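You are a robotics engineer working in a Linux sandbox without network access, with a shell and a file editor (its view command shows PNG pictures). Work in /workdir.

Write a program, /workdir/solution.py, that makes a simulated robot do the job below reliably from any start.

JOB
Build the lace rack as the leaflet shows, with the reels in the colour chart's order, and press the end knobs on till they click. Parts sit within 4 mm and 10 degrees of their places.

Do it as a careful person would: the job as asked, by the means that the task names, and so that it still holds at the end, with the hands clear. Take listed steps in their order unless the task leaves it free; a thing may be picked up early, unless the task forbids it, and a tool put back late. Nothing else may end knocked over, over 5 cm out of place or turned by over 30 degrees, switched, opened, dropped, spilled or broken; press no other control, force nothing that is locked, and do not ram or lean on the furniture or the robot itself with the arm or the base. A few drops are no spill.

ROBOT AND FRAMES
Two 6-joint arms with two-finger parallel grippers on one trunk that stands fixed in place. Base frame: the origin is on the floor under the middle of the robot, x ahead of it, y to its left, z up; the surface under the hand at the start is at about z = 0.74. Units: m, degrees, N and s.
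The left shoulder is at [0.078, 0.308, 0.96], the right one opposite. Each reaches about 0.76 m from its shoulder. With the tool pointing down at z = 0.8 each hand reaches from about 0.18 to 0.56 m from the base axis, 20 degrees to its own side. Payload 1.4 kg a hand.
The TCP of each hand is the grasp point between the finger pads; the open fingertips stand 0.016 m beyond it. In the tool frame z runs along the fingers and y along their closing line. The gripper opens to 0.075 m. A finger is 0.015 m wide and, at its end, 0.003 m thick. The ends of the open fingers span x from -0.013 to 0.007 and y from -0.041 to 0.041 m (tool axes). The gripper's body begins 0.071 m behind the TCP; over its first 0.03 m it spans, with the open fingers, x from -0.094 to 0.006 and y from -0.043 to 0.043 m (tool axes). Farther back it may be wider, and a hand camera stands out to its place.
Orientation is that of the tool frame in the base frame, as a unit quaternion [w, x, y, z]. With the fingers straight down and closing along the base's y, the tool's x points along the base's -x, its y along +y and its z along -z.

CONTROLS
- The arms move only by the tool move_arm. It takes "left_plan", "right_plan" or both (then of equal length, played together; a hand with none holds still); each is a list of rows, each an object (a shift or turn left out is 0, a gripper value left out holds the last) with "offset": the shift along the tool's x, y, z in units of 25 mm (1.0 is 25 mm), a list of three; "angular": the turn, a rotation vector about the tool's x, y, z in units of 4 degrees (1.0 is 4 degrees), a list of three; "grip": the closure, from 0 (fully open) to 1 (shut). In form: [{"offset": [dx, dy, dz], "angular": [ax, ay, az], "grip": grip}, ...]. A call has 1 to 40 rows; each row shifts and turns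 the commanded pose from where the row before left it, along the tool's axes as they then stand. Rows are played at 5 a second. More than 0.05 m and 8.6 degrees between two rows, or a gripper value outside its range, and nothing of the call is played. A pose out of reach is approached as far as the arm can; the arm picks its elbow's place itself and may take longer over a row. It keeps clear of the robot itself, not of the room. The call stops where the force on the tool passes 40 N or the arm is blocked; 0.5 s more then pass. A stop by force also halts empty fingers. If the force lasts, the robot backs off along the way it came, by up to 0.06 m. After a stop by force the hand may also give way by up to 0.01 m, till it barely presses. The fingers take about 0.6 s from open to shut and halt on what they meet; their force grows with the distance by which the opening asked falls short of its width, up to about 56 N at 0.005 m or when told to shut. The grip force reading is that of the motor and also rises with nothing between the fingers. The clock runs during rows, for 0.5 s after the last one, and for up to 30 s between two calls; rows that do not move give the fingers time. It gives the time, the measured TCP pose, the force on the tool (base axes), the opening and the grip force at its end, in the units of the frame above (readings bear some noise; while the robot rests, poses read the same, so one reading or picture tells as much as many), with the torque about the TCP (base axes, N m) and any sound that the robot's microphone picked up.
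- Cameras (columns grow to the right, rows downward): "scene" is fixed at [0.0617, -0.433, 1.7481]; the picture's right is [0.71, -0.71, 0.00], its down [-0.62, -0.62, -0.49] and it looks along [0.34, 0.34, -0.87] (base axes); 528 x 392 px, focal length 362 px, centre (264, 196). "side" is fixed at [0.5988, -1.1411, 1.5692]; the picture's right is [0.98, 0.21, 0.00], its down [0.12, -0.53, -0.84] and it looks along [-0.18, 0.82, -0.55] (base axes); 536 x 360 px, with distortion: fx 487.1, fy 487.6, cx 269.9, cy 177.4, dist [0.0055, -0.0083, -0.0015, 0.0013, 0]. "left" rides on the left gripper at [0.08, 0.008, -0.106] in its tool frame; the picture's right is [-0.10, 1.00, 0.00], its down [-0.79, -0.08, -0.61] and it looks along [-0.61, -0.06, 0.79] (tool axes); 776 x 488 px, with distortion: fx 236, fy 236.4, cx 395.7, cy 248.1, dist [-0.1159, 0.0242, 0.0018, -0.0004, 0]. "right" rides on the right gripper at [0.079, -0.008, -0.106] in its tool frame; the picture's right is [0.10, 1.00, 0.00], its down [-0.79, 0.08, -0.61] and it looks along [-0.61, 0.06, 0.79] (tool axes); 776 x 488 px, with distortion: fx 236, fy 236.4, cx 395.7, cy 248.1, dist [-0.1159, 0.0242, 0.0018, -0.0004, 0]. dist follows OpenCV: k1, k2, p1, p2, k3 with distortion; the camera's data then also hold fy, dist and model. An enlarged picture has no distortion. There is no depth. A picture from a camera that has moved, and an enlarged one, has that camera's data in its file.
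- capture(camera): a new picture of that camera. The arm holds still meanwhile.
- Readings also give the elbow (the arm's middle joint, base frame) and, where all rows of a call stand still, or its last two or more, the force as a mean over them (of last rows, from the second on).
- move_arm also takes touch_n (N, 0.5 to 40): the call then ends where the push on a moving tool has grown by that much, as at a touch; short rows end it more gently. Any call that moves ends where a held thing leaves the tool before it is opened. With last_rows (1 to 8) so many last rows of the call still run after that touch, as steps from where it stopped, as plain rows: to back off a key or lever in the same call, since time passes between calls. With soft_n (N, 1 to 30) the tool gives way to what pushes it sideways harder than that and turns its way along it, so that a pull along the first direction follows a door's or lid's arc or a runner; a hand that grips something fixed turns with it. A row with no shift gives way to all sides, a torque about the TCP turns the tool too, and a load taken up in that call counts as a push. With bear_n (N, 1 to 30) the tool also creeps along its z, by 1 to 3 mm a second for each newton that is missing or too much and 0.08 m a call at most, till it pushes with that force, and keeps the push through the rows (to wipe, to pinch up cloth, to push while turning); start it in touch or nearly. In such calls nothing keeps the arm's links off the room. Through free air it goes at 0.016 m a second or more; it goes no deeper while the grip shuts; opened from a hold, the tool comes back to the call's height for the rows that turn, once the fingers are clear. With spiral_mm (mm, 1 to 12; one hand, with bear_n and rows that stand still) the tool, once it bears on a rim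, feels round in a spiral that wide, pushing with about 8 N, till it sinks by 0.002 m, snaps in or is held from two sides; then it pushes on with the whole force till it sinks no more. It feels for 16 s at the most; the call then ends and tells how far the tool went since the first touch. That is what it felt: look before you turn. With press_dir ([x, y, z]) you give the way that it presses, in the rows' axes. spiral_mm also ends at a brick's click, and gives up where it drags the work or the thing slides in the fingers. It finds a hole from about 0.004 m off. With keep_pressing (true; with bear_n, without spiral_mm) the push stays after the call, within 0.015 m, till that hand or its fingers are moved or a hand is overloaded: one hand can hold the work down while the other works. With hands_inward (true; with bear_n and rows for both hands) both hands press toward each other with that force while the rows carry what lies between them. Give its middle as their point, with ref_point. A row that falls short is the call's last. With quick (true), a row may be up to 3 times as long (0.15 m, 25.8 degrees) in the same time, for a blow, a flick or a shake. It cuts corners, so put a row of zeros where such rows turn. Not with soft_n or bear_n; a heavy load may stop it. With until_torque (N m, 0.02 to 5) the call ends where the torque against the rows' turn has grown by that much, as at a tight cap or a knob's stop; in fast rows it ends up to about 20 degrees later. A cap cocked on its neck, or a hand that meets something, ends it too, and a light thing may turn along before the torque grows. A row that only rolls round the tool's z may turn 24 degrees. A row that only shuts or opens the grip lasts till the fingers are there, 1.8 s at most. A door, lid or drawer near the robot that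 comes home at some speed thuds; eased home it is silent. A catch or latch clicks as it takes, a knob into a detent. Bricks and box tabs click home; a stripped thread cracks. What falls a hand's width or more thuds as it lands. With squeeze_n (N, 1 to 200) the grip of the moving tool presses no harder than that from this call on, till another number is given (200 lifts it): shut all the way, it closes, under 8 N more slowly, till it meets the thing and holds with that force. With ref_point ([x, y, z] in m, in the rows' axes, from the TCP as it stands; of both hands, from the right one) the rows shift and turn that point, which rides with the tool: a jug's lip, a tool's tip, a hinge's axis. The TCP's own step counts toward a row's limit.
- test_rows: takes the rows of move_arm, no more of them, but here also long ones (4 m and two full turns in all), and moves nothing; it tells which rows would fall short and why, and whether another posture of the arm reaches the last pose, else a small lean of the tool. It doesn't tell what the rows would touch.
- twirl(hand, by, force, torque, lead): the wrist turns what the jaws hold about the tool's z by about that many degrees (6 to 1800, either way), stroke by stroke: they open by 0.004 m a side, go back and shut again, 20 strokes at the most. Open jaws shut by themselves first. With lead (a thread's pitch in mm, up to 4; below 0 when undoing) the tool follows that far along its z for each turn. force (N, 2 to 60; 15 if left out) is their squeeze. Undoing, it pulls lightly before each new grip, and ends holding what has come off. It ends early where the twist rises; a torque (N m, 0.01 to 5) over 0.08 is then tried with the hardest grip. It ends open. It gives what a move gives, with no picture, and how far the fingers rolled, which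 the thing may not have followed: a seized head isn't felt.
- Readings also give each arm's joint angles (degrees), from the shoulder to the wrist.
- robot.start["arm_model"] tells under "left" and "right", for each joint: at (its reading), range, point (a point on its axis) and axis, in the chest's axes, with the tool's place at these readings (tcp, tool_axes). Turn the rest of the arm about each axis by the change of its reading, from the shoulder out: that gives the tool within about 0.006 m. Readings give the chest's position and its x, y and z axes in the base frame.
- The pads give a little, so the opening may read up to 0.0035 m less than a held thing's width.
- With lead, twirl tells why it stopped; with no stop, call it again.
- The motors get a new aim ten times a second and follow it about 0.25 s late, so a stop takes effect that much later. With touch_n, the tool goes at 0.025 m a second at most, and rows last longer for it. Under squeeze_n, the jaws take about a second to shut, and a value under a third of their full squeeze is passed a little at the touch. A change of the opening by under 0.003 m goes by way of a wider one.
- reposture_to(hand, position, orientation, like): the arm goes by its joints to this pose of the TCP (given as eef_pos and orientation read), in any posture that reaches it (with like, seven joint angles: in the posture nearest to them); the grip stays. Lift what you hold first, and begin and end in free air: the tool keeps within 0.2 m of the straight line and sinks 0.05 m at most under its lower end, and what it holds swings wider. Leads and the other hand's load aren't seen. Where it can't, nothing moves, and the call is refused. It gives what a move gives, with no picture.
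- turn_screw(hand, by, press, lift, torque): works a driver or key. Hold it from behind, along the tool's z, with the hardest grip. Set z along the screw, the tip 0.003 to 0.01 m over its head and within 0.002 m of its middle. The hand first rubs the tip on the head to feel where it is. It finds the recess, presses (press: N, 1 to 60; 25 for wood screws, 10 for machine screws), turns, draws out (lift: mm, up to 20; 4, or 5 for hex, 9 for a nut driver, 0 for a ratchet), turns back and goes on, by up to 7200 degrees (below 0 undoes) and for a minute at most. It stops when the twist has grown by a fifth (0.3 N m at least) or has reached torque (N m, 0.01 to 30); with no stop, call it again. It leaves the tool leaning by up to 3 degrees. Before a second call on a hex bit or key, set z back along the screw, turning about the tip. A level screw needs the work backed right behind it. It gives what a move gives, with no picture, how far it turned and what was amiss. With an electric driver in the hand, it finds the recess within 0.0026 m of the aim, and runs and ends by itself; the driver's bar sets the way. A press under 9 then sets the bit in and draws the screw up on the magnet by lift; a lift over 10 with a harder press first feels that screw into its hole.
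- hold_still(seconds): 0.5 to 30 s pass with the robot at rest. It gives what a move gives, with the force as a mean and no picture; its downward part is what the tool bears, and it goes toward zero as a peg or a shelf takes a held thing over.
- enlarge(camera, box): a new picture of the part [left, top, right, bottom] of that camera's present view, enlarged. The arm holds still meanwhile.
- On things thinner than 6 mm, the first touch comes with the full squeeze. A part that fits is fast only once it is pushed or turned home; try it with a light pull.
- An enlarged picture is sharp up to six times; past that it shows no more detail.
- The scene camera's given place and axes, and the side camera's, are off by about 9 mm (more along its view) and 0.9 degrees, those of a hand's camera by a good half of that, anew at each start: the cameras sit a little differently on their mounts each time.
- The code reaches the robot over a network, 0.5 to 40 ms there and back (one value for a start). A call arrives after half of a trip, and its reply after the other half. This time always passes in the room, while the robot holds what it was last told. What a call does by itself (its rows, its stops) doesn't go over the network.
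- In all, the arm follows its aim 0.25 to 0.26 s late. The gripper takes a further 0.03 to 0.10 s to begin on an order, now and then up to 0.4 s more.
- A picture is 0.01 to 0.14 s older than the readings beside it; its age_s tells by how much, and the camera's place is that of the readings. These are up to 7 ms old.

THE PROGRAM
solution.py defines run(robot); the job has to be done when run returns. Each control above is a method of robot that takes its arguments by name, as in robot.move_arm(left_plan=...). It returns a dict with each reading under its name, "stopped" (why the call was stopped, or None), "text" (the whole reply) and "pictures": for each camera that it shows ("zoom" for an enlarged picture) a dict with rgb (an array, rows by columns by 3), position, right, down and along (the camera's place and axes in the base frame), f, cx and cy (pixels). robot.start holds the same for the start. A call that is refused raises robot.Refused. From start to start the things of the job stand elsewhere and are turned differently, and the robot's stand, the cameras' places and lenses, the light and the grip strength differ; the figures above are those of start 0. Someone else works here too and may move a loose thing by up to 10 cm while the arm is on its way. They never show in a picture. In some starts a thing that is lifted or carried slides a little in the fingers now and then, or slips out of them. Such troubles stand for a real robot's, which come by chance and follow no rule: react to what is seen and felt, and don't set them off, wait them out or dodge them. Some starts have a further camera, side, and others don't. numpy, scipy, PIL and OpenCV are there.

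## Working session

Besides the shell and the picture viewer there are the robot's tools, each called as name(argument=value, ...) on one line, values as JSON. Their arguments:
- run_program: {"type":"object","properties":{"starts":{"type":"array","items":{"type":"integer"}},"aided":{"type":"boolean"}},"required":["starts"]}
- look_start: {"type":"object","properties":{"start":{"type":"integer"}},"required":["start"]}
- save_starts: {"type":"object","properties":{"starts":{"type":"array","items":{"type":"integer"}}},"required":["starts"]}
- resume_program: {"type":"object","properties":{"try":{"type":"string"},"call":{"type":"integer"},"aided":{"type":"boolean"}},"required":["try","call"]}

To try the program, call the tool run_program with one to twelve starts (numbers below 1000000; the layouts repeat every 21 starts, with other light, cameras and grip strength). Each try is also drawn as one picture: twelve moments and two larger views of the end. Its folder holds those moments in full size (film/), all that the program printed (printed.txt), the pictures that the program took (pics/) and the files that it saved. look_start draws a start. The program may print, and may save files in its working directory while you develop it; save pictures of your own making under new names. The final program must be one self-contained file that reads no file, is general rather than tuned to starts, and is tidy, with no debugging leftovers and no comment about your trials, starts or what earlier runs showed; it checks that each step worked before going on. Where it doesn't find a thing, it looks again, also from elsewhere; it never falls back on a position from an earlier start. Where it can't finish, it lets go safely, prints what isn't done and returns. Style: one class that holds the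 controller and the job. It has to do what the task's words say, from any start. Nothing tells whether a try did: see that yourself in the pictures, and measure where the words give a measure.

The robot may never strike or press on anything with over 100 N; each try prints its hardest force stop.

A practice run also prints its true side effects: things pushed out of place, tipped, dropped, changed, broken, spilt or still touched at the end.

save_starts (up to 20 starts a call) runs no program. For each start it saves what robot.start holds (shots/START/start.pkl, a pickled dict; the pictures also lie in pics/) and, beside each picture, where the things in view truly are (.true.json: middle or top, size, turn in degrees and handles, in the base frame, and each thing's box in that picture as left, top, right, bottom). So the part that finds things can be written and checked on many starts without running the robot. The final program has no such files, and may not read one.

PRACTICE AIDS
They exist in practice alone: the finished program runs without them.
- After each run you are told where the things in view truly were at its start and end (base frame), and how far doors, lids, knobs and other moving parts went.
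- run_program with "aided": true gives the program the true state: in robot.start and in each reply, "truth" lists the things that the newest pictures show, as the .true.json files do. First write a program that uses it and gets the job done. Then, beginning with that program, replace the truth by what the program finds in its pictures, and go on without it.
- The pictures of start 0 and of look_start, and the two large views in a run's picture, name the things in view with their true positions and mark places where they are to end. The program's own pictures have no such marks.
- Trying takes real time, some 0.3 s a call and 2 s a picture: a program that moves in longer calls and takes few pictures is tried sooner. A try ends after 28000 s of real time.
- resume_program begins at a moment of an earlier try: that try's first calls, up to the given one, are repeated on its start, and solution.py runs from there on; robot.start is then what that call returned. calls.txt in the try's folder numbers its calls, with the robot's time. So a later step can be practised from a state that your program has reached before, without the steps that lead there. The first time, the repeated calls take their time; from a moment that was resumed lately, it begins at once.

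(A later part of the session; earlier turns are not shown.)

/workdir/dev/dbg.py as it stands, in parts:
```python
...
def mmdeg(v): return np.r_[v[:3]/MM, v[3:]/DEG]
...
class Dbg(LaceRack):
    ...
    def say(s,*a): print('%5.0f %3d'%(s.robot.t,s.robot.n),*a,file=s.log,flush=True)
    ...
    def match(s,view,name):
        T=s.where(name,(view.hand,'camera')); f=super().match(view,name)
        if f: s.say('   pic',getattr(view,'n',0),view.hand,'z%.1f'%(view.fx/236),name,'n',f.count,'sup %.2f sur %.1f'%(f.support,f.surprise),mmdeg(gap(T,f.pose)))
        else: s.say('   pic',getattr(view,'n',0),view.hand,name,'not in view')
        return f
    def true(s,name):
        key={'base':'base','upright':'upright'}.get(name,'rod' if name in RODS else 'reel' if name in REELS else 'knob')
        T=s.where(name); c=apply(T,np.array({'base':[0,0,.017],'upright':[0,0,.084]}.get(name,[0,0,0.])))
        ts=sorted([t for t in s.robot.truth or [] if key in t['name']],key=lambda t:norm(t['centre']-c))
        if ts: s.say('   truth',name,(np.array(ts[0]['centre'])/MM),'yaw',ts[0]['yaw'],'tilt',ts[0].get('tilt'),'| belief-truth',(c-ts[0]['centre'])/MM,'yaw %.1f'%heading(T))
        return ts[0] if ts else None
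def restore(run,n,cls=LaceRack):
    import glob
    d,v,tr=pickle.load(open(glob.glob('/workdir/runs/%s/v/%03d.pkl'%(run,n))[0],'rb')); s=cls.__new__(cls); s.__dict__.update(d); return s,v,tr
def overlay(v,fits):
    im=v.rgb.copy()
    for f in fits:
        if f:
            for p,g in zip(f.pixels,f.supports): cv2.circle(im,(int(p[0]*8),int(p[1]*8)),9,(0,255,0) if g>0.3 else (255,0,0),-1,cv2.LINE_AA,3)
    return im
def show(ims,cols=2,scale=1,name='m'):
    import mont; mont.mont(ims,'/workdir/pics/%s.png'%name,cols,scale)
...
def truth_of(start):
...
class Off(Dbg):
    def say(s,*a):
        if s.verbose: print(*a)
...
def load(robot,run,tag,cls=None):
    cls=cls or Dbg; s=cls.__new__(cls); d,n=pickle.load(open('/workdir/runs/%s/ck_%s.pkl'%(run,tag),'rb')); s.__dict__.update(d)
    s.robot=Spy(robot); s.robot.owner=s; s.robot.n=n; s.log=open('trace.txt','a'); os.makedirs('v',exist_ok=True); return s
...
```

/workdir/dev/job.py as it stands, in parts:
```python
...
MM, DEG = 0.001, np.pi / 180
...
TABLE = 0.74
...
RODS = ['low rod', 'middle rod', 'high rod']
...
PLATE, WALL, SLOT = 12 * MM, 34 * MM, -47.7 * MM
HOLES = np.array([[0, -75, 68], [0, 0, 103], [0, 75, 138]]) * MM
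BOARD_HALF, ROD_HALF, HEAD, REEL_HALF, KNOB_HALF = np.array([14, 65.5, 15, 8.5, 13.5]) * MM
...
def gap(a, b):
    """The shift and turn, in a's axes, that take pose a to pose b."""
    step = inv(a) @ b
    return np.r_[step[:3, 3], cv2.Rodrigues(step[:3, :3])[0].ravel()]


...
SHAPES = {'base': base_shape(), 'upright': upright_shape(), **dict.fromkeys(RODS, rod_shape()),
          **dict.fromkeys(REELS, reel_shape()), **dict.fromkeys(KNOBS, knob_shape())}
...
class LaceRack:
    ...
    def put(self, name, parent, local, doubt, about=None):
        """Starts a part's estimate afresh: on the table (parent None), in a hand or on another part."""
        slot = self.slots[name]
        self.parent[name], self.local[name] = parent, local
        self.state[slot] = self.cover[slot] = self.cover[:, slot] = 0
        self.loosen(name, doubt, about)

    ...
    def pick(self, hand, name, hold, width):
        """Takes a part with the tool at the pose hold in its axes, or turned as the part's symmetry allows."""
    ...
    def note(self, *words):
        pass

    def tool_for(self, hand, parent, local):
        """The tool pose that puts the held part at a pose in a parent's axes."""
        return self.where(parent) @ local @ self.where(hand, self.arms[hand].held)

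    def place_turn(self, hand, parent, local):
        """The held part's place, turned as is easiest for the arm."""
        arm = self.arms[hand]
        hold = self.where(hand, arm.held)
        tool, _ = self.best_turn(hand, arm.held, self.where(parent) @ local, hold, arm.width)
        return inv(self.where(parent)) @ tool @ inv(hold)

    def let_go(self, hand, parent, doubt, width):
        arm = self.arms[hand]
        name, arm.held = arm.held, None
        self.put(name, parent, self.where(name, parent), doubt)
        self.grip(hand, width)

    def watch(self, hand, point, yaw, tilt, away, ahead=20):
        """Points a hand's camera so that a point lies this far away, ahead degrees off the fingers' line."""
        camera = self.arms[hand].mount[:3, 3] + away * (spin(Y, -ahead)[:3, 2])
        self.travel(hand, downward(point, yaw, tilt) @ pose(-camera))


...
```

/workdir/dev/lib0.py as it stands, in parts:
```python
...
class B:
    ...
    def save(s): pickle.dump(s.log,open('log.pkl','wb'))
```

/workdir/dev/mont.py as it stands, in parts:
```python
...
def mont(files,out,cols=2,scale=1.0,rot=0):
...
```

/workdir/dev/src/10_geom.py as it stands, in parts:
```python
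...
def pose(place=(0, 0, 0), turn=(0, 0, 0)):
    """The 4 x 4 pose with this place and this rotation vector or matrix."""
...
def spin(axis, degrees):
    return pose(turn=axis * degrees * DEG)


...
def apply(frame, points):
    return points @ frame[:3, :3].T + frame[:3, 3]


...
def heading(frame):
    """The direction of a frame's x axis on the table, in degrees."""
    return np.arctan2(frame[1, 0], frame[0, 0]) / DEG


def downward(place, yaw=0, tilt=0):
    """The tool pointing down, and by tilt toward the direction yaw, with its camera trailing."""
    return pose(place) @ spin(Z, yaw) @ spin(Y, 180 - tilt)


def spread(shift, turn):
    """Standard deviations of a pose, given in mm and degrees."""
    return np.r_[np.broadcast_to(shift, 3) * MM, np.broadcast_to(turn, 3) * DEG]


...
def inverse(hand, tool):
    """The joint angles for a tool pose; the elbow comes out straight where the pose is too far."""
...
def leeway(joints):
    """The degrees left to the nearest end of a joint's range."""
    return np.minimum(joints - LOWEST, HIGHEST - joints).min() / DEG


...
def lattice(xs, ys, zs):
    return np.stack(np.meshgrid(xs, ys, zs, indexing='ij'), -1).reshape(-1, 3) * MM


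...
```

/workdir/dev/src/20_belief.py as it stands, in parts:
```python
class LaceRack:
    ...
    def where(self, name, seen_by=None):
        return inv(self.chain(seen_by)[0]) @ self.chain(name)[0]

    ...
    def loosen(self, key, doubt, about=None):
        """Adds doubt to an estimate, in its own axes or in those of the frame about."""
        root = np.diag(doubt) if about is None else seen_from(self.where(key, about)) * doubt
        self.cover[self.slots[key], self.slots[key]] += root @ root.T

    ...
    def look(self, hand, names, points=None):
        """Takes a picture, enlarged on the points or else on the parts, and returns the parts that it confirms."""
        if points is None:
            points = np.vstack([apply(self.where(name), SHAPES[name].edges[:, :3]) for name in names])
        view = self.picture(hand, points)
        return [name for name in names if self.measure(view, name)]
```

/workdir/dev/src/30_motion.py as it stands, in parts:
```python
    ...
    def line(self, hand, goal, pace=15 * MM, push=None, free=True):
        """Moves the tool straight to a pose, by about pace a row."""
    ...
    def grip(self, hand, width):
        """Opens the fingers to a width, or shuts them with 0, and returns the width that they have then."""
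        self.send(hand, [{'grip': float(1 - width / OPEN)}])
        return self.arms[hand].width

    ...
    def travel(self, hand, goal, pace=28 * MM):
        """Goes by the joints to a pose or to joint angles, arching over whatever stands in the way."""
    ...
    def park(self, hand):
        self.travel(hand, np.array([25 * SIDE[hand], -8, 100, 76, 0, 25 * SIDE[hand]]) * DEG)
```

run_program(starts=[3], aided=true)

```text
start 3: the program ran to its end; ended at 61 s after 52 calls; force stops 0; side effects: none; picture: runs/015_start3/film.png
truly, at the start (base frame, m): rack base middle [0.43, 0.093, 0.757], turned -91.0 degrees; stepped upright middle [0.413, 0.52, 0.824], turned -96.0 degrees; brass rod middle [0.372, 0.302, 0.764], turned -15.0 degrees; lace reel middle [0.502, -0.168, 0.776], turned 0.0 degrees; lace reel middle [0.523, -0.276, 0.776], turned 0.0 degrees; lace reel middle [0.325, -0.201, 0.776], turned 0.0 degrees; lace reel middle [0.346, -0.309, 0.776], turned 0.0 degrees; brass rod middle [0.427, 0.288, 0.764], turned 166.0 degrees; lace reel middle [0.336, -0.255, 0.776], turned 0.0 degrees; lace reel middle [0.404, -0.131, 0.776], turned 0.0 degrees; lace reel middle [0.424, -0.239, 0.776], turned 0.0 degrees; lace reel middle [0.434, -0.293, 0.776], turned 0.0 degrees; brass rod middle [0.479, 0.274, 0.764], turned -15.0 degrees; lace reel middle [0.315, -0.147, 0.776], turned 0.0 degrees; lace reel middle [0.513, -0.222, 0.776], turned 0.0 degrees; lace reel middle [0.414, -0.185, 0.776], turned 0.0 degrees
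truly, at the end (base frame, m): rack base middle [0.43, 0.093, 0.757], turned -91.0 degrees; stepped upright middle [0.433, 0.141, 0.847], turned -91.0 degrees; brass rod middle [0.372, 0.302, 0.764], turned -15.0 degrees; lace reel middle [0.502, -0.168, 0.776], turned 0.0 degrees; lace reel middle [0.523, -0.276, 0.776], turned 0.0 degrees; lace reel middle [0.325, -0.201, 0.776], turned 0.0 degrees; lace reel middle [0.346, -0.309, 0.776], turned 0.0 degrees; brass rod middle [0.427, 0.288, 0.764], turned 166.0 degrees; lace reel middle [0.336, -0.255, 0.776], turned 0.0 degrees; lace reel middle [0.404, -0.131, 0.776], turned 0.0 degrees; lace reel middle [0.424, -0.239, 0.776], turned 0.0 degrees; lace reel middle [0.434, -0.293, 0.776], turned 0.0 degrees; brass rod middle [0.479, 0.274, 0.764], turned -15.0 degrees; lace reel middle [0.315, -0.147, 0.776], turned 0.0 degrees; lace reel middle [0.513, -0.222, 0.776], turned 0.0 degrees; lace reel middle [0.414, -0.185, 0.776], turned 0.0 degrees
ck survey 22
ck in 46
ck up 52
```

```bash
cd /workdir; cut -c1-170 runs/015_start3/trace.txt | tail -48
```

```text
   28  20    pic 11 right upright not in view
   28  21    pic 12 right z2.4 right n 112 sup 0.62 sur 2.6 [-5.3 -2.3  2.5 -0.2 -0.3 -0.5]
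   30  22 CHECKPOINT survey call 22
   34  25    pic 13 left z1.0 upright n 83 sup 0.84 sur 0.8 [-1.5 -0.1  1.1  0.1  0.2  0.1]
   35  27    pic 14 left z1.0 upright n 65 sup 0.83 sur 0.6 [-0.6 -0.  -0.1 -0.   0.1  0.2]
   38  29 at grasp upright [ 0.8 -0.4  0.3 -0.2  0.   0.1] 0.0279
   40  31    pic 15 left z1.0 upright n 38 sup 0.89 sur 0.9 [ 0.5  1.9  2.4  0.3 -0.2  0. ]
   40  31    truth upright [411. 520. 864.] yaw -96.0 tilt 1 | belief-truth [ 1.2 -0.6  2.1] yaw -96.4
   48  34    pic 16 right z1.5 base n 130 sup 0.81 sur 2.3 [-4.   1.5  3.1 -0.3  1.   0.2]
   48  34    pic 16 right z1.5 upright n 111 sup 0.75 sur 1.4 [-1.9 -0.6 -2.  -0.5  0.4  0.2]
   48  35    pic 17 left z1.0 base n 32 sup 0.77 sur 1.0 [ 0.7 -0.3  0.  -0.  -0.2 -0.3]
   48  35    pic 17 left z1.0 upright n 38 sup 0.89 sur 0.4 [ 0.1 -0.2  0.2  0.   0.   0. ]
   48  35    truth upright [432. 141. 890.] yaw -90.0 tilt 0 | belief-truth [-0.  -0.8  0. ] yaw -90.5
   48  35 upright in base [ 0.   0.7 32.1 -0.2 -0.1  0.2]
   50  37    pic 18 right z1.7 base n 108 sup 0.85 sur 0.9 [-0.  -0.1  0.2 -0.   0.1  0.1]
   50  37    pic 18 right z1.7 upright n 116 sup 0.77 sur 0.6 [-0.4  0.   0.1 -0.1  0.1  0.1]
   50  38    pic 19 left z1.0 base n 31 sup 0.71 sur 0.4 [ 0.1 -0.1 -0.  -0.  -0.1 -0.1]
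   50  38    pic 19 left z1.0 upright n 38 sup 0.91 sur 0.4 [ 0.1 -0.   0.2  0.1 -0.   0. ]
   50  38    truth upright [429. 142. 867.] yaw -91.0 tilt 1 | belief-truth [ 0.2 -0.6  0.1] yaw -90.6
   50  38 upright in base [-1.7 -2.6  9.2 -0.6  0.2  0.2]
   52  40    pic 20 right z1.7 base n 109 sup 0.86 sur 0.4 [ 0.   0.   0.1 -0.   0.1  0. ]
   52  40    pic 20 right z1.7 upright n 119 sup 0.80 sur 1.1 [ 0.  -0.  -0.5  0.  -0.   0. ]
   52  41    pic 21 left z1.0 base n 31 sup 0.70 sur 0.5 [ 0.2 -0.1 -0.  -0.  -0.1 -0.1]
   52  41    pic 21 left z1.0 upright n 38 sup 0.91 sur 0.3 [ 0.   0.   0.1  0.1 -0.   0. ]
   52  41    truth upright [430. 142. 865.] yaw -91.0 tilt 0 | belief-truth [-0.1 -0.6 -0.3] yaw -90.7
   52  41 upright in base [-1.8 -1.4  6.8 -0.2  0.3  0.1]
   53  43    pic 22 right z1.7 base n 109 sup 0.86 sur 0.4 [0.1 0.1 0.1 0.  0.  0. ]
   53  43    pic 22 right z1.7 upright n 119 sup 0.81 sur 0.8 [-0.2 -0.1 -0.2 -0.  -0.  -0. ]
   53  44    pic 23 left z1.0 base n 32 sup 0.77 sur 1.2 [ 0.4  0.   0.   0.  -0.1 -0. ]
   53  44    pic 23 left z1.0 upright n 38 sup 0.90 sur 0.3 [0.  0.  0.1 0.  0.  0. ]
   53  44 upright in base [-0.4 -0.7  7.5 -0.1  0.1 -0.3]
   55  45 [-2.6, 1.2, 4.9]
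   55  45 by joints [ 1.4  4.4 14.2  1.  -0.1 -0.2]
   55  46    pic 24 right z1.8 base n 108 sup 0.82 sur 0.5 [ 0.1  0.1 -0.  -0.   0.   0. ]
   55  46    pic 24 right z1.8 upright n 84 sup 0.74 sur 4.8 [ 0.1  6.  -0.1  2.7 -0.3  0.3]
   55  46    truth upright [435. 140. 850.] yaw -91.0 tilt 4 | belief-truth [ 0.7 -1.1  0. ] yaw -90.6
   55  46 seen [ 1.6 10.2 14.2  3.7 -0.4  0.2]
   55  46 CHECKPOINT in call 46
   57  47 [-7.8, 2.6, 14.4]
   57  48    pic 25 right z1.8 base n 109 sup 0.81 sur 0.5 [-0.   0.1 -0.  -0.   0.   0. ]
   57  48    pic 25 right z1.8 upright n 87 sup 0.31 sur 1.7 [0.8 2.2 0.5 0.4 0.6 0.3]
   57  48    truth upright [433. 140. 847.] yaw -91.0 tilt 6 | belief-truth [-2.9  0.3 -0.7] yaw -90.6
   57  48 pressed [-0.  -0.5 10.4  0.3 -0.2  0.2]
   61  52    pic 26 right z1.8 base n 109 sup 0.82 sur 0.4 [-0.   0.   0.1  0.   0.   0. ]
   61  52    pic 26 right z1.8 upright n 106 sup 0.26 sur 0.9 [-0.2  0.4  0.3  0.1  0.  -0.7]
   61  52    truth upright [433. 141. 847.] yaw -91.0 tilt 6 | belief-truth [-2.  -0.3  1.7] yaw -90.5
   61  52 free [-0.2  0.7 12.8  0.4 -0.3  0.3]
   61  52 CHECKPOINT up call 52
```

```bash
cd /workdir/dev; cat > sv.py <<'E'
from dbg import *
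import sys
run=sys.argv[1]; ns=[int(x) for x in sys.argv[2].split(',')]; names=sys.argv[3].split(',') if len(sys.argv)>3 and sys.argv[3] else []
ims=[]
for n in ns:
    s,v,_=restore(run,n,Off); ims.append(overlay(v,[s.match(v,k) for k in names]))
show(ims,2 if len(ims)>1 else 1,float(sys.argv[4]) if len(sys.argv)>4 else 1)
E
python3 sv.py 015_start3 22,24,23,26 '' 0.9
```

```text
(no output)
```

View /workdir/pics/m.png

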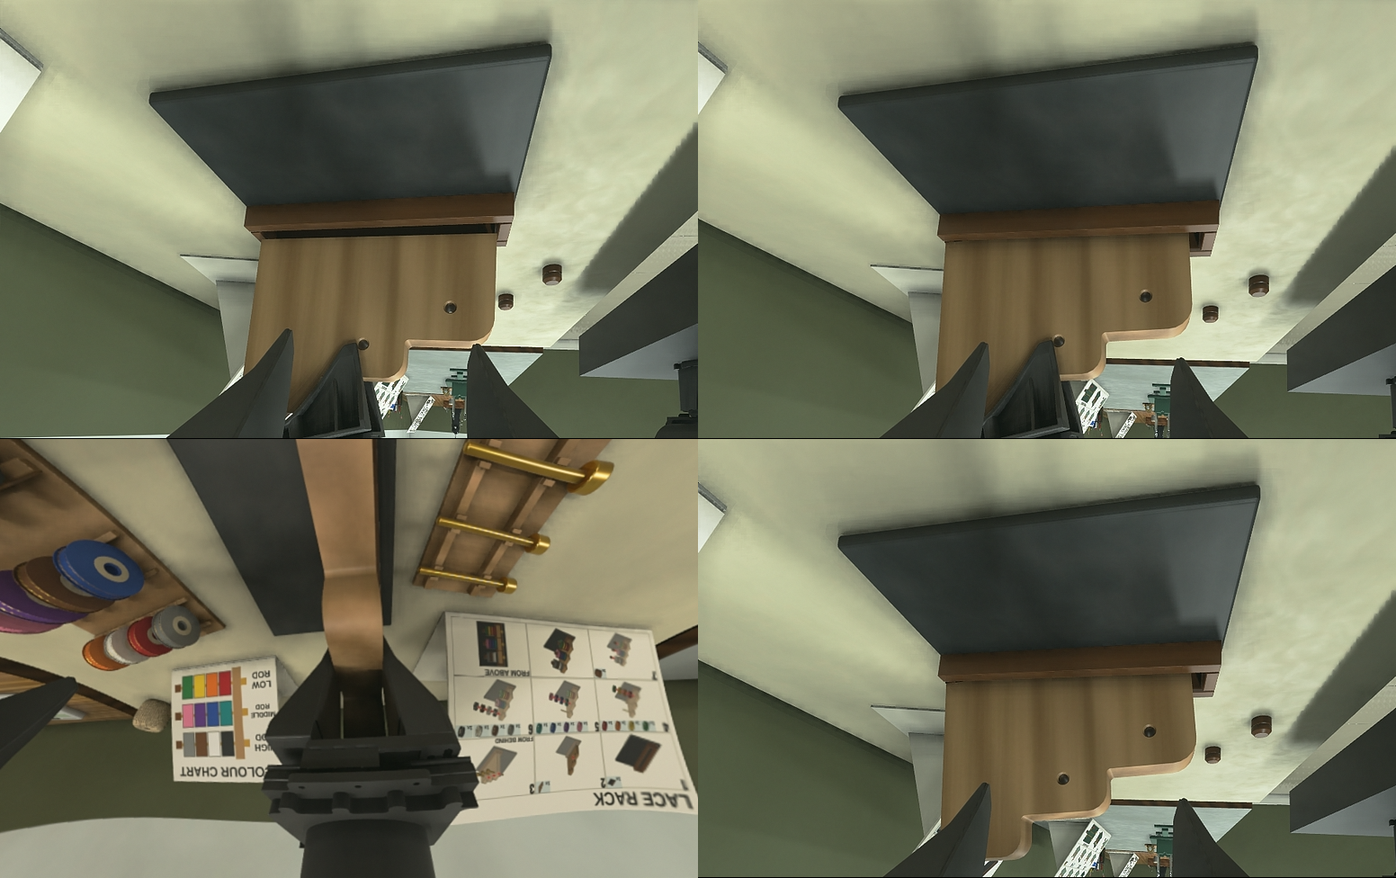

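```bash
cd /workdir; cat > dev/t1.py <<'E'
from dbg import *
def upright(s):
    s.pick('left','upright',downward(np.array([0,10,121])*MM,90,15),0.028)
    s.look('left',['upright'])
    s.watch('right',apply(s.where('base'),np.array([SLOT,0,WALL])),75,45,0.36,18)
    at=lambda y,z,t:s.tool_for('left','base',pose((SLOT,y*MM,WALL+z*MM))@spin(X,t))
    s.travel('left',at(5,30,3))
    for z in(14,12):
        s.look('right',['base','upright']); s.look('left',['base','upright'])
        s.note('upright in base',gap(pose((SLOT,0,WALL)),s.where('upright','base')))
        s.line('left',at(5,z,3),8*MM)
    for w in((5,-2,3),(-6,-2,3),(-6,-9,-0.5),(-2,-24,0)):
        r=s.line('left',at(*w),5*MM,free=False); s.note('by joints',w,gap(pose((SLOT,0,WALL)),s.where('upright','base')),r['left_force'])
    s.loosen('upright',spread(2,2),'left'); s.look('right',['base','upright']); s.true('upright')
    s.note('seen',gap(pose((SLOT,0,PLATE)),s.where('upright','base')))
    r=s.line('left',at(0,-22,0),push=np.r_[0,0,-15,0,0,0.],free=False); s.say(r['left_force'])
    s.loosen('upright',spread(2,2),'left'); s.look('right',['base','upright']); s.true('upright')
    s.note('pressed',gap(pose((SLOT,0,PLATE)),s.where('upright','base')))
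    s.line('left',s.where('left'),free=False)
    s.let_go('left','base',spread(1,1),0.05)
    s.line('left',pose(0.08*Z)@s.where('left'))
    s.look('right',['base','upright']); s.true('upright')
    s.note('free',gap(pose((SLOT,0,PLATE)),s.where('upright','base')))
    s.save('up')
def rod(s,i,name=None):
    name=name or RODS[i]; hold=downward(np.array([-58,0,0])*MM,0,35)@pose(np.array([3,0,-7])*MM)
    s.pick('left',name,hold,0.02); s.look('left',[name]); s.true(name)
    home=pose(HOLES[i]+(ROD_HALF-HEAD-BOARD_HALF)*X); home=s.place_turn('left','upright',home)
    tipat=lambda d:pose((d*MM-2*ROD_HALF+HEAD)*X)@home
    at=lambda d:s.tool_for('left','upright',tipat(d))
    tip=lambda:(apply(s.where(name,'upright'),ROD_HALF*X)-HOLES[i]+BOARD_HALF*X)/MM
    near=lambda:np.vstack([apply(s.where(name),SHAPES[name].edges[:,:3]),apply(s.where('upright'),HOLES[i]+lattice([-14],(-30,30),(-15,32)))])
    s.travel('left',at(-35)); s.look('left',['upright','base',name]); s.say('tip',tip())
    s.line('left',at(-9),8*MM); s.look('left',['upright',name],near()); s.say('tip',tip()); s.true(name)
    s.line('left',at(-5),8*MM); s.look('left',['upright',name],near()); s.say('tip',tip()); s.true(name)
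    r=s.line('left',at(16),4*MM,free=False); s.say('by joints',tip(),r['left_force'])
    s.loosen(name,spread(1,1),'left'); s.look('left',['upright',name],near()); s.say('tip',tip()); s.true(name)
    s.save('tip%d'%i)
    if tip()[0]<6: return False
    for d in(45,75,102):
        r=s.line('left',at(d),8*MM,free=False); s.say(d,'by joints',tip(),r['left_force'])
    s.let_go('left','upright',spread(1,1),0.036)
    back=s.where('upright')@pose((-28*MM,0,-4*MM))@s.where('left','upright'); s.line('left',back)
    s.look('left',['upright',name],near()); s.say('tip',tip()); s.true(name)
    s.grip('left',0.004)
    push=lambda d:s.where('upright')@downward(HOLES[i]+(d*MM-BOARD_HALF-HEAD-18.5*MM)*X,0,35)
    r=s.line('left',push(4),5*MM,free=False); s.say('pushed',mmdeg(gap(push(0),s.where('left'))),r['left_force'])
    s.look('left',['upright'],near()); s.true(name)
    r=s.line('left',push(0),push=np.r_[s.where('upright')[:3,0]*10,0,0,0],free=False); s.say('pressed',mmdeg(gap(push(0),s.where('left'))),r['left_force'])
    s.line('left',push(-35),free=False); s.grip('left',0.05)
    s.put(name,'upright',home,spread((3,0.4,0.4),(0.1,1,1))); s.look('left',['upright',name]); s.say('tip',tip()); s.true(name); s.true('upright'); s.true('base')
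    s.save('rod%d'%i); return True
E
cat > solution.py <<'E'
import sys; sys.path.insert(0,'/workdir/dev')
from t1 import *
def run(robot):
    s=load(robot,'015_start3','survey')
    upright(s); s.park('right')
    if rod(s,0): rod(s,1)
E
```

```text
(no output)
```

resume_program(try="015_start3", call=22, aided=true)

```text
start 3: the program crashed; ended at 73 s after 32 calls; force stops 0; side effects: none; picture: runs/016_start3/film.png
truly, at the start (base frame, m): rack base middle [0.43, 0.093, 0.757], turned -91.0 degrees; stepped upright middle [0.413, 0.52, 0.824], turned -96.0 degrees; brass rod middle [0.372, 0.302, 0.764], turned -15.0 degrees; lace reel middle [0.502, -0.168, 0.776], turned 0.0 degrees; lace reel middle [0.523, -0.276, 0.776], turned 0.0 degrees; lace reel middle [0.325, -0.201, 0.776], turned 0.0 degrees; lace reel middle [0.346, -0.309, 0.776], turned 0.0 degrees; brass rod middle [0.427, 0.288, 0.764], turned 166.0 degrees; lace reel middle [0.336, -0.255, 0.776], turned 0.0 degrees; lace reel middle [0.404, -0.131, 0.776], turned 0.0 degrees; lace reel middle [0.424, -0.239, 0.776], turned 0.0 degrees; lace reel middle [0.434, -0.293, 0.776], turned 0.0 degrees; brass rod middle [0.479, 0.274, 0.764], turned -15.0 degrees; lace reel middle [0.315, -0.147, 0.776], turned 0.0 degrees; lace reel middle [0.513, -0.222, 0.776], turned 0.0 degrees; lace reel middle [0.414, -0.185, 0.776], turned 0.0 degrees
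truly, at the end (base frame, m): rack base middle [0.43, 0.093, 0.757], turned -91.0 degrees; stepped upright middle [0.43, 0.141, 0.836], turned -91.0 degrees; brass rod middle [0.372, 0.302, 0.764], turned -15.0 degrees; lace reel middle [0.502, -0.168, 0.776], turned 0.0 degrees; lace reel middle [0.523, -0.276, 0.776], turned 0.0 degrees; lace reel middle [0.325, -0.201, 0.776], turned 0.0 degrees; lace reel middle [0.346, -0.309, 0.776], turned 0.0 degrees; brass rod middle [0.427, 0.288, 0.764], turned 166.0 degrees; lace reel middle [0.336, -0.255, 0.776], turned 0.0 degrees; lace reel middle [0.404, -0.131, 0.776], turned 0.0 degrees; lace reel middle [0.424, -0.239, 0.776], turned 0.0 degrees; lace reel middle [0.434, -0.293, 0.776], turned 0.0 degrees; brass rod middle [0.479, 0.274, 0.764], turned -15.0 degrees; lace reel middle [0.315, -0.147, 0.776], turned 0.0 degrees; lace reel middle [0.513, -0.222, 0.776], turned 0.0 degrees; lace reel middle [0.414, -0.185, 0.776], turned 0.0 degrees
ck up 50
Traceback (most recent call last):
  File "solution.py", line 6, in run
    if rod(s,0): rod(s,1)
       ~~~^^^^^
  File "/workdir/dev/t1.py", line 27, in rod
    s.pick('left',name,hold,0.02); s.look('left',[name]); s.true(name)
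    ~~~~~~^^^^^^^^^^^^^^^^^^^^^^^
  File "/workdir/dev/job.py", line 736, in pick
    self.line(hand, pose(30 * MM * Z) @ self.where(name) @ grasp)
    ~~~~~~~~~^^^^^^^^^^^^^^^^^^^^^^^^^^^^^^^^^^^^^^^^^^^^^^^^^^^^
  File "/workdir/dev/job.py", line 658, in line
    raise Trouble('the %s hand cannot reach' % hand)
job.Trouble: the left hand cannot reach
```

```bash
cd /workdir; cut -c1-170 runs/016_start3/trace.txt | grep -v 'pic .* base'
```

```text
   34  25    pic 13 left z1.0 upright n 83 sup 0.86 sur 0.8 [-1.5 -0.3  0.8  0.   0.2  0.1]
   35  27    pic 14 left z1.0 upright n 65 sup 0.87 sur 1.4 [ 1.3  0.6 -0.1 -0.1  0.1 -0.1]
   38  29 at grasp upright [ 0.   0.2 -0.5 -0.1  0.   0.2] 0.0280
   40  31    pic 15 left z1.0 upright n 38 sup 0.85 sur 0.7 [-0.1  0.9  1.9  0.3  0.1  0. ]
   48  34    pic 16 right z1.6 upright n 109 sup 0.74 sur 1.2 [-1.7 -0.9 -1.9 -0.4  0.4  0.1]
   48  35    pic 17 left z1.0 upright n 38 sup 0.85 sur 0.6 [-0.1 -0.3  0.3  0.   0.  -0. ]
   48  35 upright in base [-2.7  2.7 26.2  2.4  0.5  0.1]
   50  37    pic 18 right z1.7 upright n 113 sup 0.76 sur 0.6 [-0.3  0.1 -0.1 -0.1  0.1  0. ]
   50  38    pic 19 left z1.0 upright n 38 sup 0.87 sur 0.2 [ 0.  -0.1  0.1  0.   0.   0. ]
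   50  38 upright in base [ 0.   4.2 13.8  2.8  0.1  0.2]
   53  40 by joints (5, -2, 3) [-1.3  5.1 -1.3  3.   0.1  0.2] [0.9, 0.3, -2.2]
   54  41 by joints (-6, -2, 3) [ 0.4 -0.5 -2.1  3.5 -0.   0.1] [5.7, -2.2, -4.0]
   55  42 by joints (-6, -9, -0.5) [-0.5 -0.6 -6.8  0.5  0.4  0.2] [-6.0, 1.6, -5.5]
   57  43 by joints (-2, -24, 0) [ -0.5  -0.4 -20.6   0.3   0.1   0.1] [1.6, -0.7, 0.3]
   57  44    pic 20 right z1.9 upright n 84 sup 0.75 sur 0.5 [ 1.2  0.2 -0.3  0.2  0.   0.3]
   57  44    truth upright [429. 140. 837.] yaw -91.0 tilt 0 | belief-truth [ 0.9 -0.8  0.1] yaw -90.3
   57  44 seen [ 0.7 -0.3  1.1  0.5  0.1  0.4]
   58  45 [-8.3, 2.2, 7.6]
   58  46    pic 21 right z1.9 upright n 84 sup 0.72 sur 0.7 [0.1 1.2 1.2 0.3 0.  0. ]
   58  46    truth upright [430. 141. 836.] yaw -91.0 tilt 0 | belief-truth [ 0.2 -1.4  0. ] yaw -90.3
   58  46 pressed [ 0.6 -0.5  0.1  0.1 -0.1  0.4]
   62  50    pic 22 right z1.9 upright n 101 sup 0.67 sur 1.7 [-0.4 -0.8 -1.6  0.1 -0.   0.1]
   62  50    truth upright [430. 141. 836.] yaw -91.0 tilt 0 | belief-truth [ 0.3 -2.   0.6] yaw -90.2
   62  50 free [ 1.3 -0.2  0.6  0.3 -0.2  0.6]
   62  50 CHECKPOINT up call 50
   73  54    pic 23 left z4.7 low rod n 41 sup 0.76 sur 0.5 [ 0.7  0.1  0.5 -0.  -0.3  0.3]
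```

```bash
cd /workdir/dev; python3 - <<'E'
from dbg import *
st=pickle.load(open('/workdir/shots/0/start.pkl','rb'))
for j in st['arm_model']['left']['joints'] if 'joints' in st['arm_model']['left'] else st['arm_model']['left']: print(j)
T=truth_of(3); F=T['low rod']; print(heading(F))
for tilt in(35,15,0):
  for roll in(-30,0,30):
    t=F@spin(X,roll)@downward(np.array([-58,0,0])*MM,0,tilt); print(tilt,roll,inverse('left',t)/DEG, inverse('left',F@spin(X,roll)@downward(np.array([-58,0,0])*MM,180,-tilt))/DEG)
print()
for st in range(20):
    T=truth_of(st); print(st,[ (apply(T[n],-0.058*X)[:2]*1000).astype(int).tolist() for n in RODS],'%.0f'%heading(T['middle rod']), 'base',(T['base'][:2,3]*1000).astype(int),'%.0f'%heading(T['base']))
E
```

```text
at
range
point
axis
slides
tcp
tool_axes
-105.0
35 -30 [ 12.7  63.7  67.8  90.   18.5 115.1] [ 22.4  74.9  56.   92.6  12.  -57.5]
35 0 [ 18.6  41.6 102.3  57.2  28.5 129.1] [ 27.1  57.4  85.8  61.9  25.2 -42.2]
35 30 [ 27.3  32.2 126.4  28.1  44.4 144.6] [ 33.   50.3 104.5  37.3  43.5 -27.6]
15 -30 [  5.1  55.7  80.   77.2   4.4 107.3] [ 16.1  64.   68.3  80.9  -1.6 -63.4]
15 0 [ 10.1  31.8 115.9  38.8  13.5 115.9] [ 21.9  42.8 102.5  43.8  11.9 -52.1]
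15 30 [ 18.3  21.3 144.3  -2.9  28.8 122.9] [ 30.   34.4 126.5   8.4  31.6 -44. ]
0 -30 [ -0.9  52.2  87.8  69.2  -7.  102.3] [ 10.7  57.6  76.6  73.3 -12.5 -67.4]
0 0 [  2.8  28.7 122.9  28.3   0.  107.8] [ 16.5  34.5 112.6  32.9  -0.  -58.5]
0 30 [  8.9  20.1 152.  -19.9  11.7 111. ] [ 25.3  25.9 139.4  -9.   18.9 -53.7]

0 [[437, 357], [493, 364], [546, 371]] -83 base [478  57] 29
1 [[282, 382], [332, 408], [379, 433]] -62 base [427 104] -108
2 [[404, 305], [458, 304], [514, 305]] -89 base [442 -61] 1
3 [[387, 358], [441, 344], [494, 330]] -104 base [430  93] -91
4 [[461, 464], [517, 456], [570, 449]] -98 base [404 132] 85
5 [[518, 358], [574, 360], [628, 362]] -88 base [460  96] 83
6 [[529, 448], [585, 443], [639, 439]] -95 base [412 119] -180
7 [[352, 227], [408, 224], [462, 222]] -93 base [358 -50] 178
8 [[437, 337], [492, 343], [547, 349]] -83 base [507  49] -17
9 [[226, 253], [277, 277], [325, 299]] -65 base [380 -97] -117
10 [[501, 235], [557, 226], [610, 218]] -99 base [515 -62] 175
11 [[397, 386], [453, 386], [507, 385]] -90 base [388  70] 110
12 [[574, 420], [630, 428], [683, 435]] -82 base [537  52] 5
13 [[350, 393], [405, 394], [460, 392]] -90 base [398  73] -50
14 [[417, 440], [472, 442], [526, 444]] -87 base [433 144] 175
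15 [[423, 313], [477, 320], [532, 327]] -82 base [535  46] -103
16 [[506, 440], [561, 443], [616, 445]] -87 base [455  89] -151
17 [[425, 323], [479, 309], [531, 296]] -105 base [308   6] 174
18 [[463, 304], [519, 303], [573, 303]] -90 base [565 -53] 4
19 [[453, 254], [509, 257], [563, 261]] -86 base [ 515 -101] 71
```

```bash
cd /workdir/dev; python3 - <<'E'
from dbg import *
st=pickle.load(open('/workdir/shots/0/start.pkl','rb')); print(st['arm_model']['left']['range'])
def best(h,F,hold,rolls):
    L=[(leeway(inverse(h,F@spin(X,r)@hold)),r) for r in rolls]; ok=[x for x in L if x[0]>12]
    return '%3.0f@%3d'%(min(ok,key=lambda x:abs(x[1])) if ok else max(L))
for st in range(20):
    T=truth_of(st); print(st,' | '.join(' '.join(best('left',T[n],downward(np.array([13,0,9])*MM,180,-t),range(-50,51,5)) for n in RODS) for t in(10,20)))
for bx,by in((.38,.1),(.45,.1),(.45,0),(.45,-.06),(.5,.05)):
    U=pose((bx,by,TABLE))@spin(Z,-90)@pose((SLOT,0,PLATE))
    print(bx,by,' | '.join(' '.join(best('left',U@pose(h+d*X),downward(np.array([13,0,9])*MM,180,-20),range(-50,51,5)) for h in HOLES) for d in(-.12,-.04)))
E
```

```text
[[-148.0, 173.0], [-88.0, 118.0], [0.0, 0.0], [2.0, 175.0], [-88.0, 88.0], [2.0, 178.0], [-118.0, 118.0]]
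0  26@  0  26@  0  26@  0 |  30@  0  29@  0  26@  0
1  16@  0  18@  0  19@  0 |  16@  0  23@  0  23@  0
2  25@  0  24@  0  25@  0 |  30@  0  28@  0  28@  0
3  43@  0  43@  0  35@  0 |  44@  0  38@  0  30@  0
4  33@  0  23@  0  18@  5 |  25@  0  13@  0  16@ 10
5  30@  0  16@  0  24@ 15 |  31@  0  13@  0  17@ 15
6  21@  0  25@ 10  15@ 20 |  12@  0  24@ 15  26@ 30
7  13@  0  15@  0  16@  0 |  18@  0  19@  0  20@  0
8  24@  0  23@  0  24@  0 |  28@  0  26@  0  27@  0
9   7@-50  10@-50   9@-40 |   9@-50  12@-50  13@-45
10  25@  0  23@  0  22@ 10 |  28@  0  23@  0  18@ 10
11  39@  0  37@  0  33@  0 |  44@  0  39@  0  30@  0
12  25@  5  13@ 15  18@ 30 |  21@  5  22@ 20  22@ 35
13  35@  0  40@  0  38@  0 |  39@  0  44@  0  36@  0
14  43@  0  35@  0  24@  0 |  38@  0  31@  0  18@  0
15  19@  0  19@  0  20@  0 |  23@  0  22@  0  24@  0
16  29@  0  25@  5  19@ 15 |  24@  0  19@  5  22@ 20
17  43@  0  38@  0  28@  0 |  42@  0  34@  0  24@  0
18  25@  0  25@  0  20@  0 |  29@  0  28@  0  20@  0
19  13@  0  15@  0  16@  0 |  17@  0  18@  0  18@  0
0.38 0.1  24@  0  34@  0  21@  0 |  17@  0  19@  0  20@  0
0.45 0.1  34@  0  29@  0  19@  5 |  19@  0  20@  0  15@  0
0.45 0  15@  0  17@  0  16@  0 |   6@-30   8@ 50  11@ 50
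0.45 -0.06   9@-30  10@ 50  12@ 45 |  -0@-35   3@ 50   6@ 50
0.5 0.05  24@  0  24@  0  21@ 10 |  12@-10  13@  0  12@  5
```

```bash
cd /workdir; cat >> dev/t1.py <<'E'
def rod(s,i,name=None):
    name=name or RODS[i]; hold=downward(np.array([13,0,9])*MM,180,-20)
    s.watch('right',apply(s.where('upright'),HOLES[i]-0.04*X),60,30,0.36,18)
    s.pick('left',name,hold,0.004); s.look('left',[name]); s.true(name)
    home=pose(HOLES[i]+(ROD_HALF-HEAD-BOARD_HALF)*X); home=s.place_turn('left','upright',home)
    tipat=lambda d:pose((d*MM-2*ROD_HALF+HEAD)*X)@home
    at=lambda d:s.tool_for('left','upright',tipat(d))
    tip=lambda:(apply(s.where(name,'upright'),ROD_HALF*X)-HOLES[i]+BOARD_HALF*X)/MM
    s.travel('left',at(-40)); s.look('left',['upright','base',name]); s.say('tip',tip())
    s.look('right',['upright','base',name]); s.say('tip',tip()); s.true(name)
    s.line('left',at(-9),8*MM); s.look('left',['upright','base',name]); s.say('tip',tip()); s.true(name)
    s.line('left',at(-5),8*MM); s.look('left',['upright',name]); s.say('tip',tip()); s.true(name)
    r=s.line('left',at(16),4*MM,free=False); s.say('by joints',tip(),r['left_force'])
    s.loosen(name,spread(1,1),'left'); s.look('left',['upright',name]); s.say('tip',tip()); s.true(name)
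    if tip()[0]<6: return False
    r=s.line('left',at(36),6*MM,free=False); s.say('by joints',tip(),r['left_force'])
    s.let_go('left','upright',spread(1,1),0.036)
    push=lambda d:s.where('upright')@downward(HOLES[i]+((d-6)*MM-BOARD_HALF-HEAD)*X+6*MM*Z,180,-5)
    s.line('left',pose(0.035*Z)@s.where('left')); s.line('left',pose(0.035*Z)@push(-95)); s.grip('left',0.004); s.line('left',push(-95))
    s.look('left',['upright',name]); s.say('tip',tip()); s.true(name)
    for d in(-50,-20,5):
        r=s.line('left',push(d),8*MM,free=False); s.say('pushed',d,mmdeg(gap(push(d),s.where('left'))),r['left_force'])
    s.look('left',['upright']); s.true(name)
    r=s.line('left',push(0),push=np.r_[s.where('upright')[:3,0]*10,0,0,0],free=False); s.say('pressed',mmdeg(gap(push(0),s.where('left'))),r['left_force'])
    s.line('left',push(-35),free=False); s.grip('left',0.05)
    s.put(name,'upright',home,spread((3,0.4,0.4),(0.1,1,1))); s.look('left',['upright',name]); s.say('tip',tip()); s.true(name); s.true('upright'); s.true('base')
    s.save('rod%d'%i); return True
E
cat > solution.py <<'E'
import sys; sys.path.insert(0,'/workdir/dev')
from t1 import *
def run(robot):
    s=load(robot,'016_start3','up'); s.put('upright','base',pose((SLOT,0,PLATE)),spread(0.4,0.3))
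    if rod(s,0): rod(s,2)
E
```

```text
(no output)
```

resume_program(try="016_start3", call=50, aided=true)

```text
start 3: the program crashed; ended at 80 s after 13 calls; force stops 0; side effects: lr rod0 is still touched; picture: runs/017_start3/film.png
truly, at the start (base frame, m): rack base middle [0.43, 0.093, 0.757], turned -91.0 degrees; stepped upright middle [0.413, 0.52, 0.824], turned -96.0 degrees; brass rod middle [0.372, 0.302, 0.764], turned -15.0 degrees; lace reel middle [0.502, -0.168, 0.776], turned 0.0 degrees; lace reel middle [0.523, -0.276, 0.776], turned 0.0 degrees; lace reel middle [0.325, -0.201, 0.776], turned 0.0 degrees; lace reel middle [0.346, -0.309, 0.776], turned 0.0 degrees; brass rod middle [0.427, 0.288, 0.764], turned 166.0 degrees; lace reel middle [0.336, -0.255, 0.776], turned 0.0 degrees; lace reel middle [0.404, -0.131, 0.776], turned 0.0 degrees; lace reel middle [0.424, -0.239, 0.776], turned 0.0 degrees; lace reel middle [0.434, -0.293, 0.776], turned 0.0 degrees; brass rod middle [0.479, 0.274, 0.764], turned -15.0 degrees; lace reel middle [0.315, -0.147, 0.776], turned 0.0 degrees; lace reel middle [0.513, -0.222, 0.776], turned 0.0 degrees; lace reel middle [0.414, -0.185, 0.776], turned 0.0 degrees
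truly, at the end (base frame, m): rack base middle [0.43, 0.093, 0.757], turned -91.0 degrees; stepped upright middle [0.432, 0.216, 0.786], turned 89.0 degrees; brass rod middle [0.371, 0.266, 0.832], turned -4.0 degrees; lace reel middle [0.502, -0.168, 0.776], turned 0.0 degrees; lace reel middle [0.523, -0.276, 0.776], turned 0.0 degrees; lace reel middle [0.325, -0.201, 0.776], turned 0.0 degrees; lace reel middle [0.346, -0.309, 0.776], turned 0.0 degrees; brass rod middle [0.426, 0.288, 0.764], turned 165.0 degrees; lace reel middle [0.336, -0.255, 0.776], turned 0.0 degrees; lace reel middle [0.404, -0.131, 0.776], turned 0.0 degrees; lace reel middle [0.424, -0.239, 0.776], turned 0.0 degrees; lace reel middle [0.434, -0.293, 0.776], turned 0.0 degrees; brass rod middle [0.48, 0.278, 0.764], turned -15.0 degrees; lace reel middle [0.315, -0.147, 0.776], turned 0.0 degrees; lace reel middle [0.513, -0.222, 0.776], turned 0.0 degrees; lace reel middle [0.414, -0.185, 0.776], turned 0.0 degrees
Traceback (most recent call last):
  File "solution.py", line 5, in run
    if rod(s,0): rod(s,2)
       ~~~^^^^^
  File "/workdir/dev/t1.py", line 63, in rod
    s.line('left',at(-9),8*MM); s.look('left',['upright','base',name]); s.say('tip',tip()); s.true(name)
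    ~~~~~~^^^^^^^^^^^^^^^^^^^^
  File "/workdir/dev/job.py", line 658, in line
    raise Trouble('the %s hand cannot reach' % hand)
job.Trouble: the left hand cannot reach
```

```bash
cd /workdir; cut -c1-150 runs/017_start3/trace.txt | grep -v 'pic .* base'
```

```text
   70  54    pic 23 left z2.7 low rod n 84 sup 0.61 sur 1.9 [ 0.9 -1.2 -3.4 -0.1 -0.5  0.6]
   72  56    pic 24 left z2.3 low rod n 64 sup 0.66 sur 0.7 [ 0.1  0.6 -0.2 -0.   0.2  0.1]
   74  58 at grasp low rod [-0.6  0.5  1.  -0.1  0.  -0.2] 0.0066
   76  60    pic 25 left z1.9 low rod n 28 sup 0.71 sur 1.0 [ 0.8  0.2 -0.6  0.2  2.9  0.1]
   76  60    truth low rod [373. 302. 809.] yaw -15.0 tilt 90 | belief-truth [ 0.1 -1.7 -2.3] yaw -103.9
   79  62    pic 26 left z1.0 upright n 107 sup 0.09 sur 1.7 [-2.7  2.  -0.9 -0.4 -0.1  0.2]
   79  62    pic 26 left z1.0 low rod n 28 sup 0.77 sur 0.3 [ 0.1  0.1  0.1  0.1  0.1 -0. ]
   79  62 tip [-44.7  18.4   7.4]
   79  63    pic 27 right z1.6 upright n 130 sup 0.19 sur 1.6 [0.2 3.2 1.5 0.1 0.3 0.1]
   79  63    pic 27 right z1.6 low rod n 27 sup 0.64 sur 1.0 [-1.1 -0.4  2.   0.  -1.8 -0.1]
   79  63 tip [-45.7  14.9   9.3]
   79  63    truth low rod [371. 266. 832.] yaw -4.0 tilt 89 | belief-truth [ 3.1 -0.  -2.6] yaw -92.2
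```

```bash
cd /workdir; cat runs/017_start3/calls.txt | tail -14 | cut -c1-150; ls runs/017_start3/film; cd dev; python3 sv.py 017_start3 23,25,26,27 '' 0.8
```

```text
50 62.0 s enlarge
51 64.9 s move_arm
52 65.9 s move_arm
53 70.1 s move_arm
54 70.2 s enlarge
55 71.6 s move_arm
56 71.6 s enlarge
57 73.3 s move_arm
58 74.2 s move_arm
59 76.0 s move_arm
60 76.0 s enlarge
61 79.4 s move_arm
62 79.4 s capture
63 79.7 s enlarge
00_28s.png
01_33s.png
02_40s.png
03_40s.png
04_48s.png
05_54s.png
06_59s.png
07_65s.png
08_70s.png
09_70s.png
10_76s.png
11_80s.png
```

View /workdir/runs/017_start3/film.png

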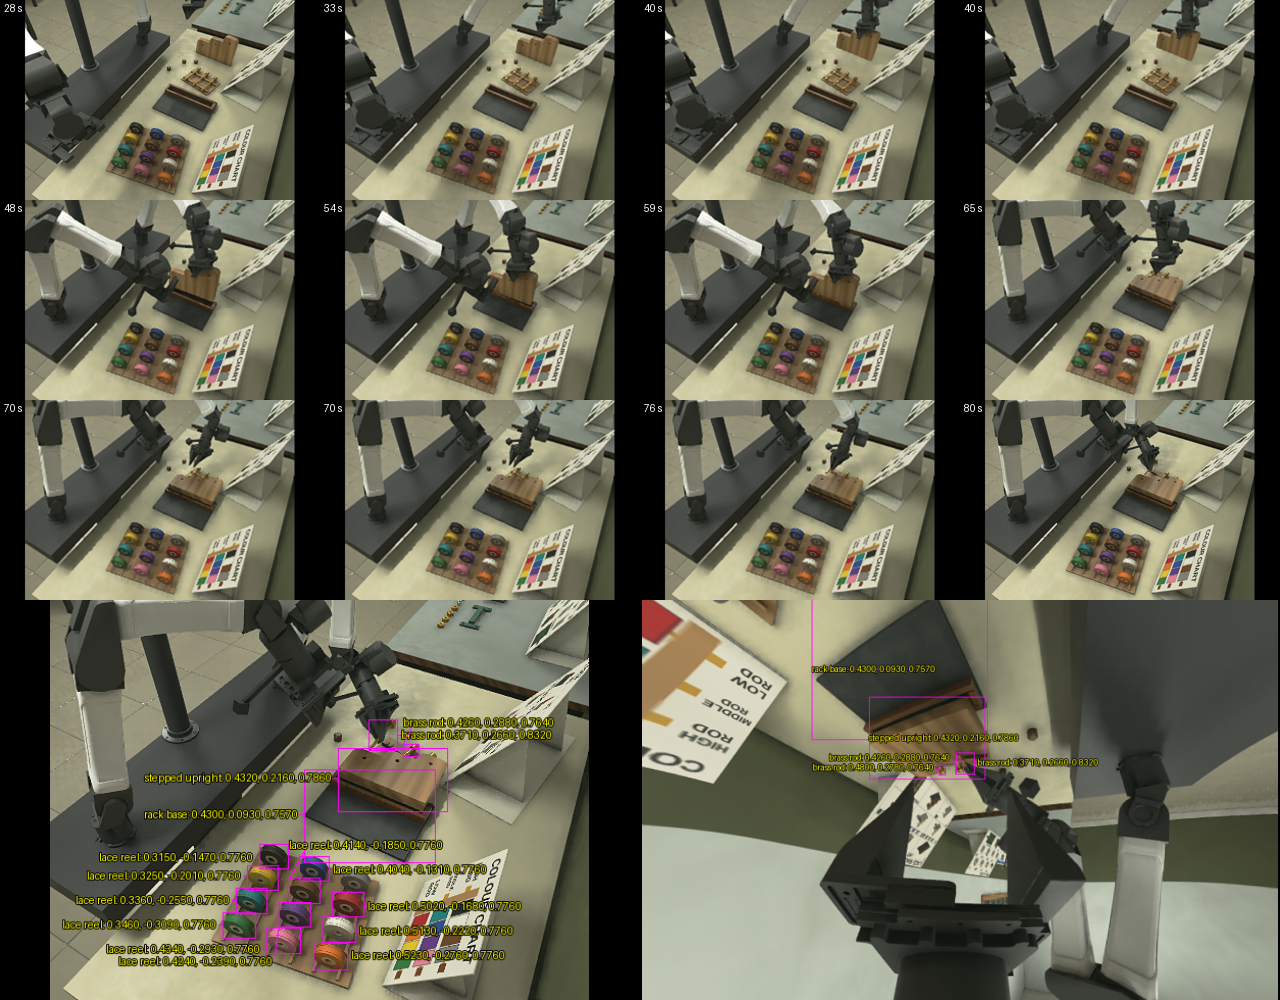

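```bash
cd /workdir; python3 - <<'E'
import sys; sys.path.insert(0,'dev'); import mont
from PIL import Image
import numpy as np, glob
fs=['runs/017_start3/film/05_54s.png','runs/017_start3/film/06_59s.png']+sorted(glob.glob('runs/016_start3/film/*'))[7:9]
print(fs, Image.open(fs[0]).size)
mont.mont(fs,'pics/m.png',2,1.0)
E
ls runs/017_start3/pics runs/016_start3/film
```

```text
['runs/017_start3/film/05_54s.png', 'runs/017_start3/film/06_59s.png', 'runs/016_start3/film/07_54s.png', 'runs/016_start3/film/08_59s.png'] (640, 400)
runs/016_start3/film:
00_0s.png
01_6s.png
02_14s.png
03_22s.png
04_28s.png
05_34s.png
06_48s.png
07_54s.png
08_59s.png
09_67s.png
10_73s.png
11_73s.png

runs/017_start3/pics:
062_zoom.json
062_zoom.png
068_zoom.json
068_zoom.png
070_zoom.json
070_zoom.png
075_zoom.json
075_zoom.png
077_left.json
077_left.png
078_zoom.json
078_zoom.png
```

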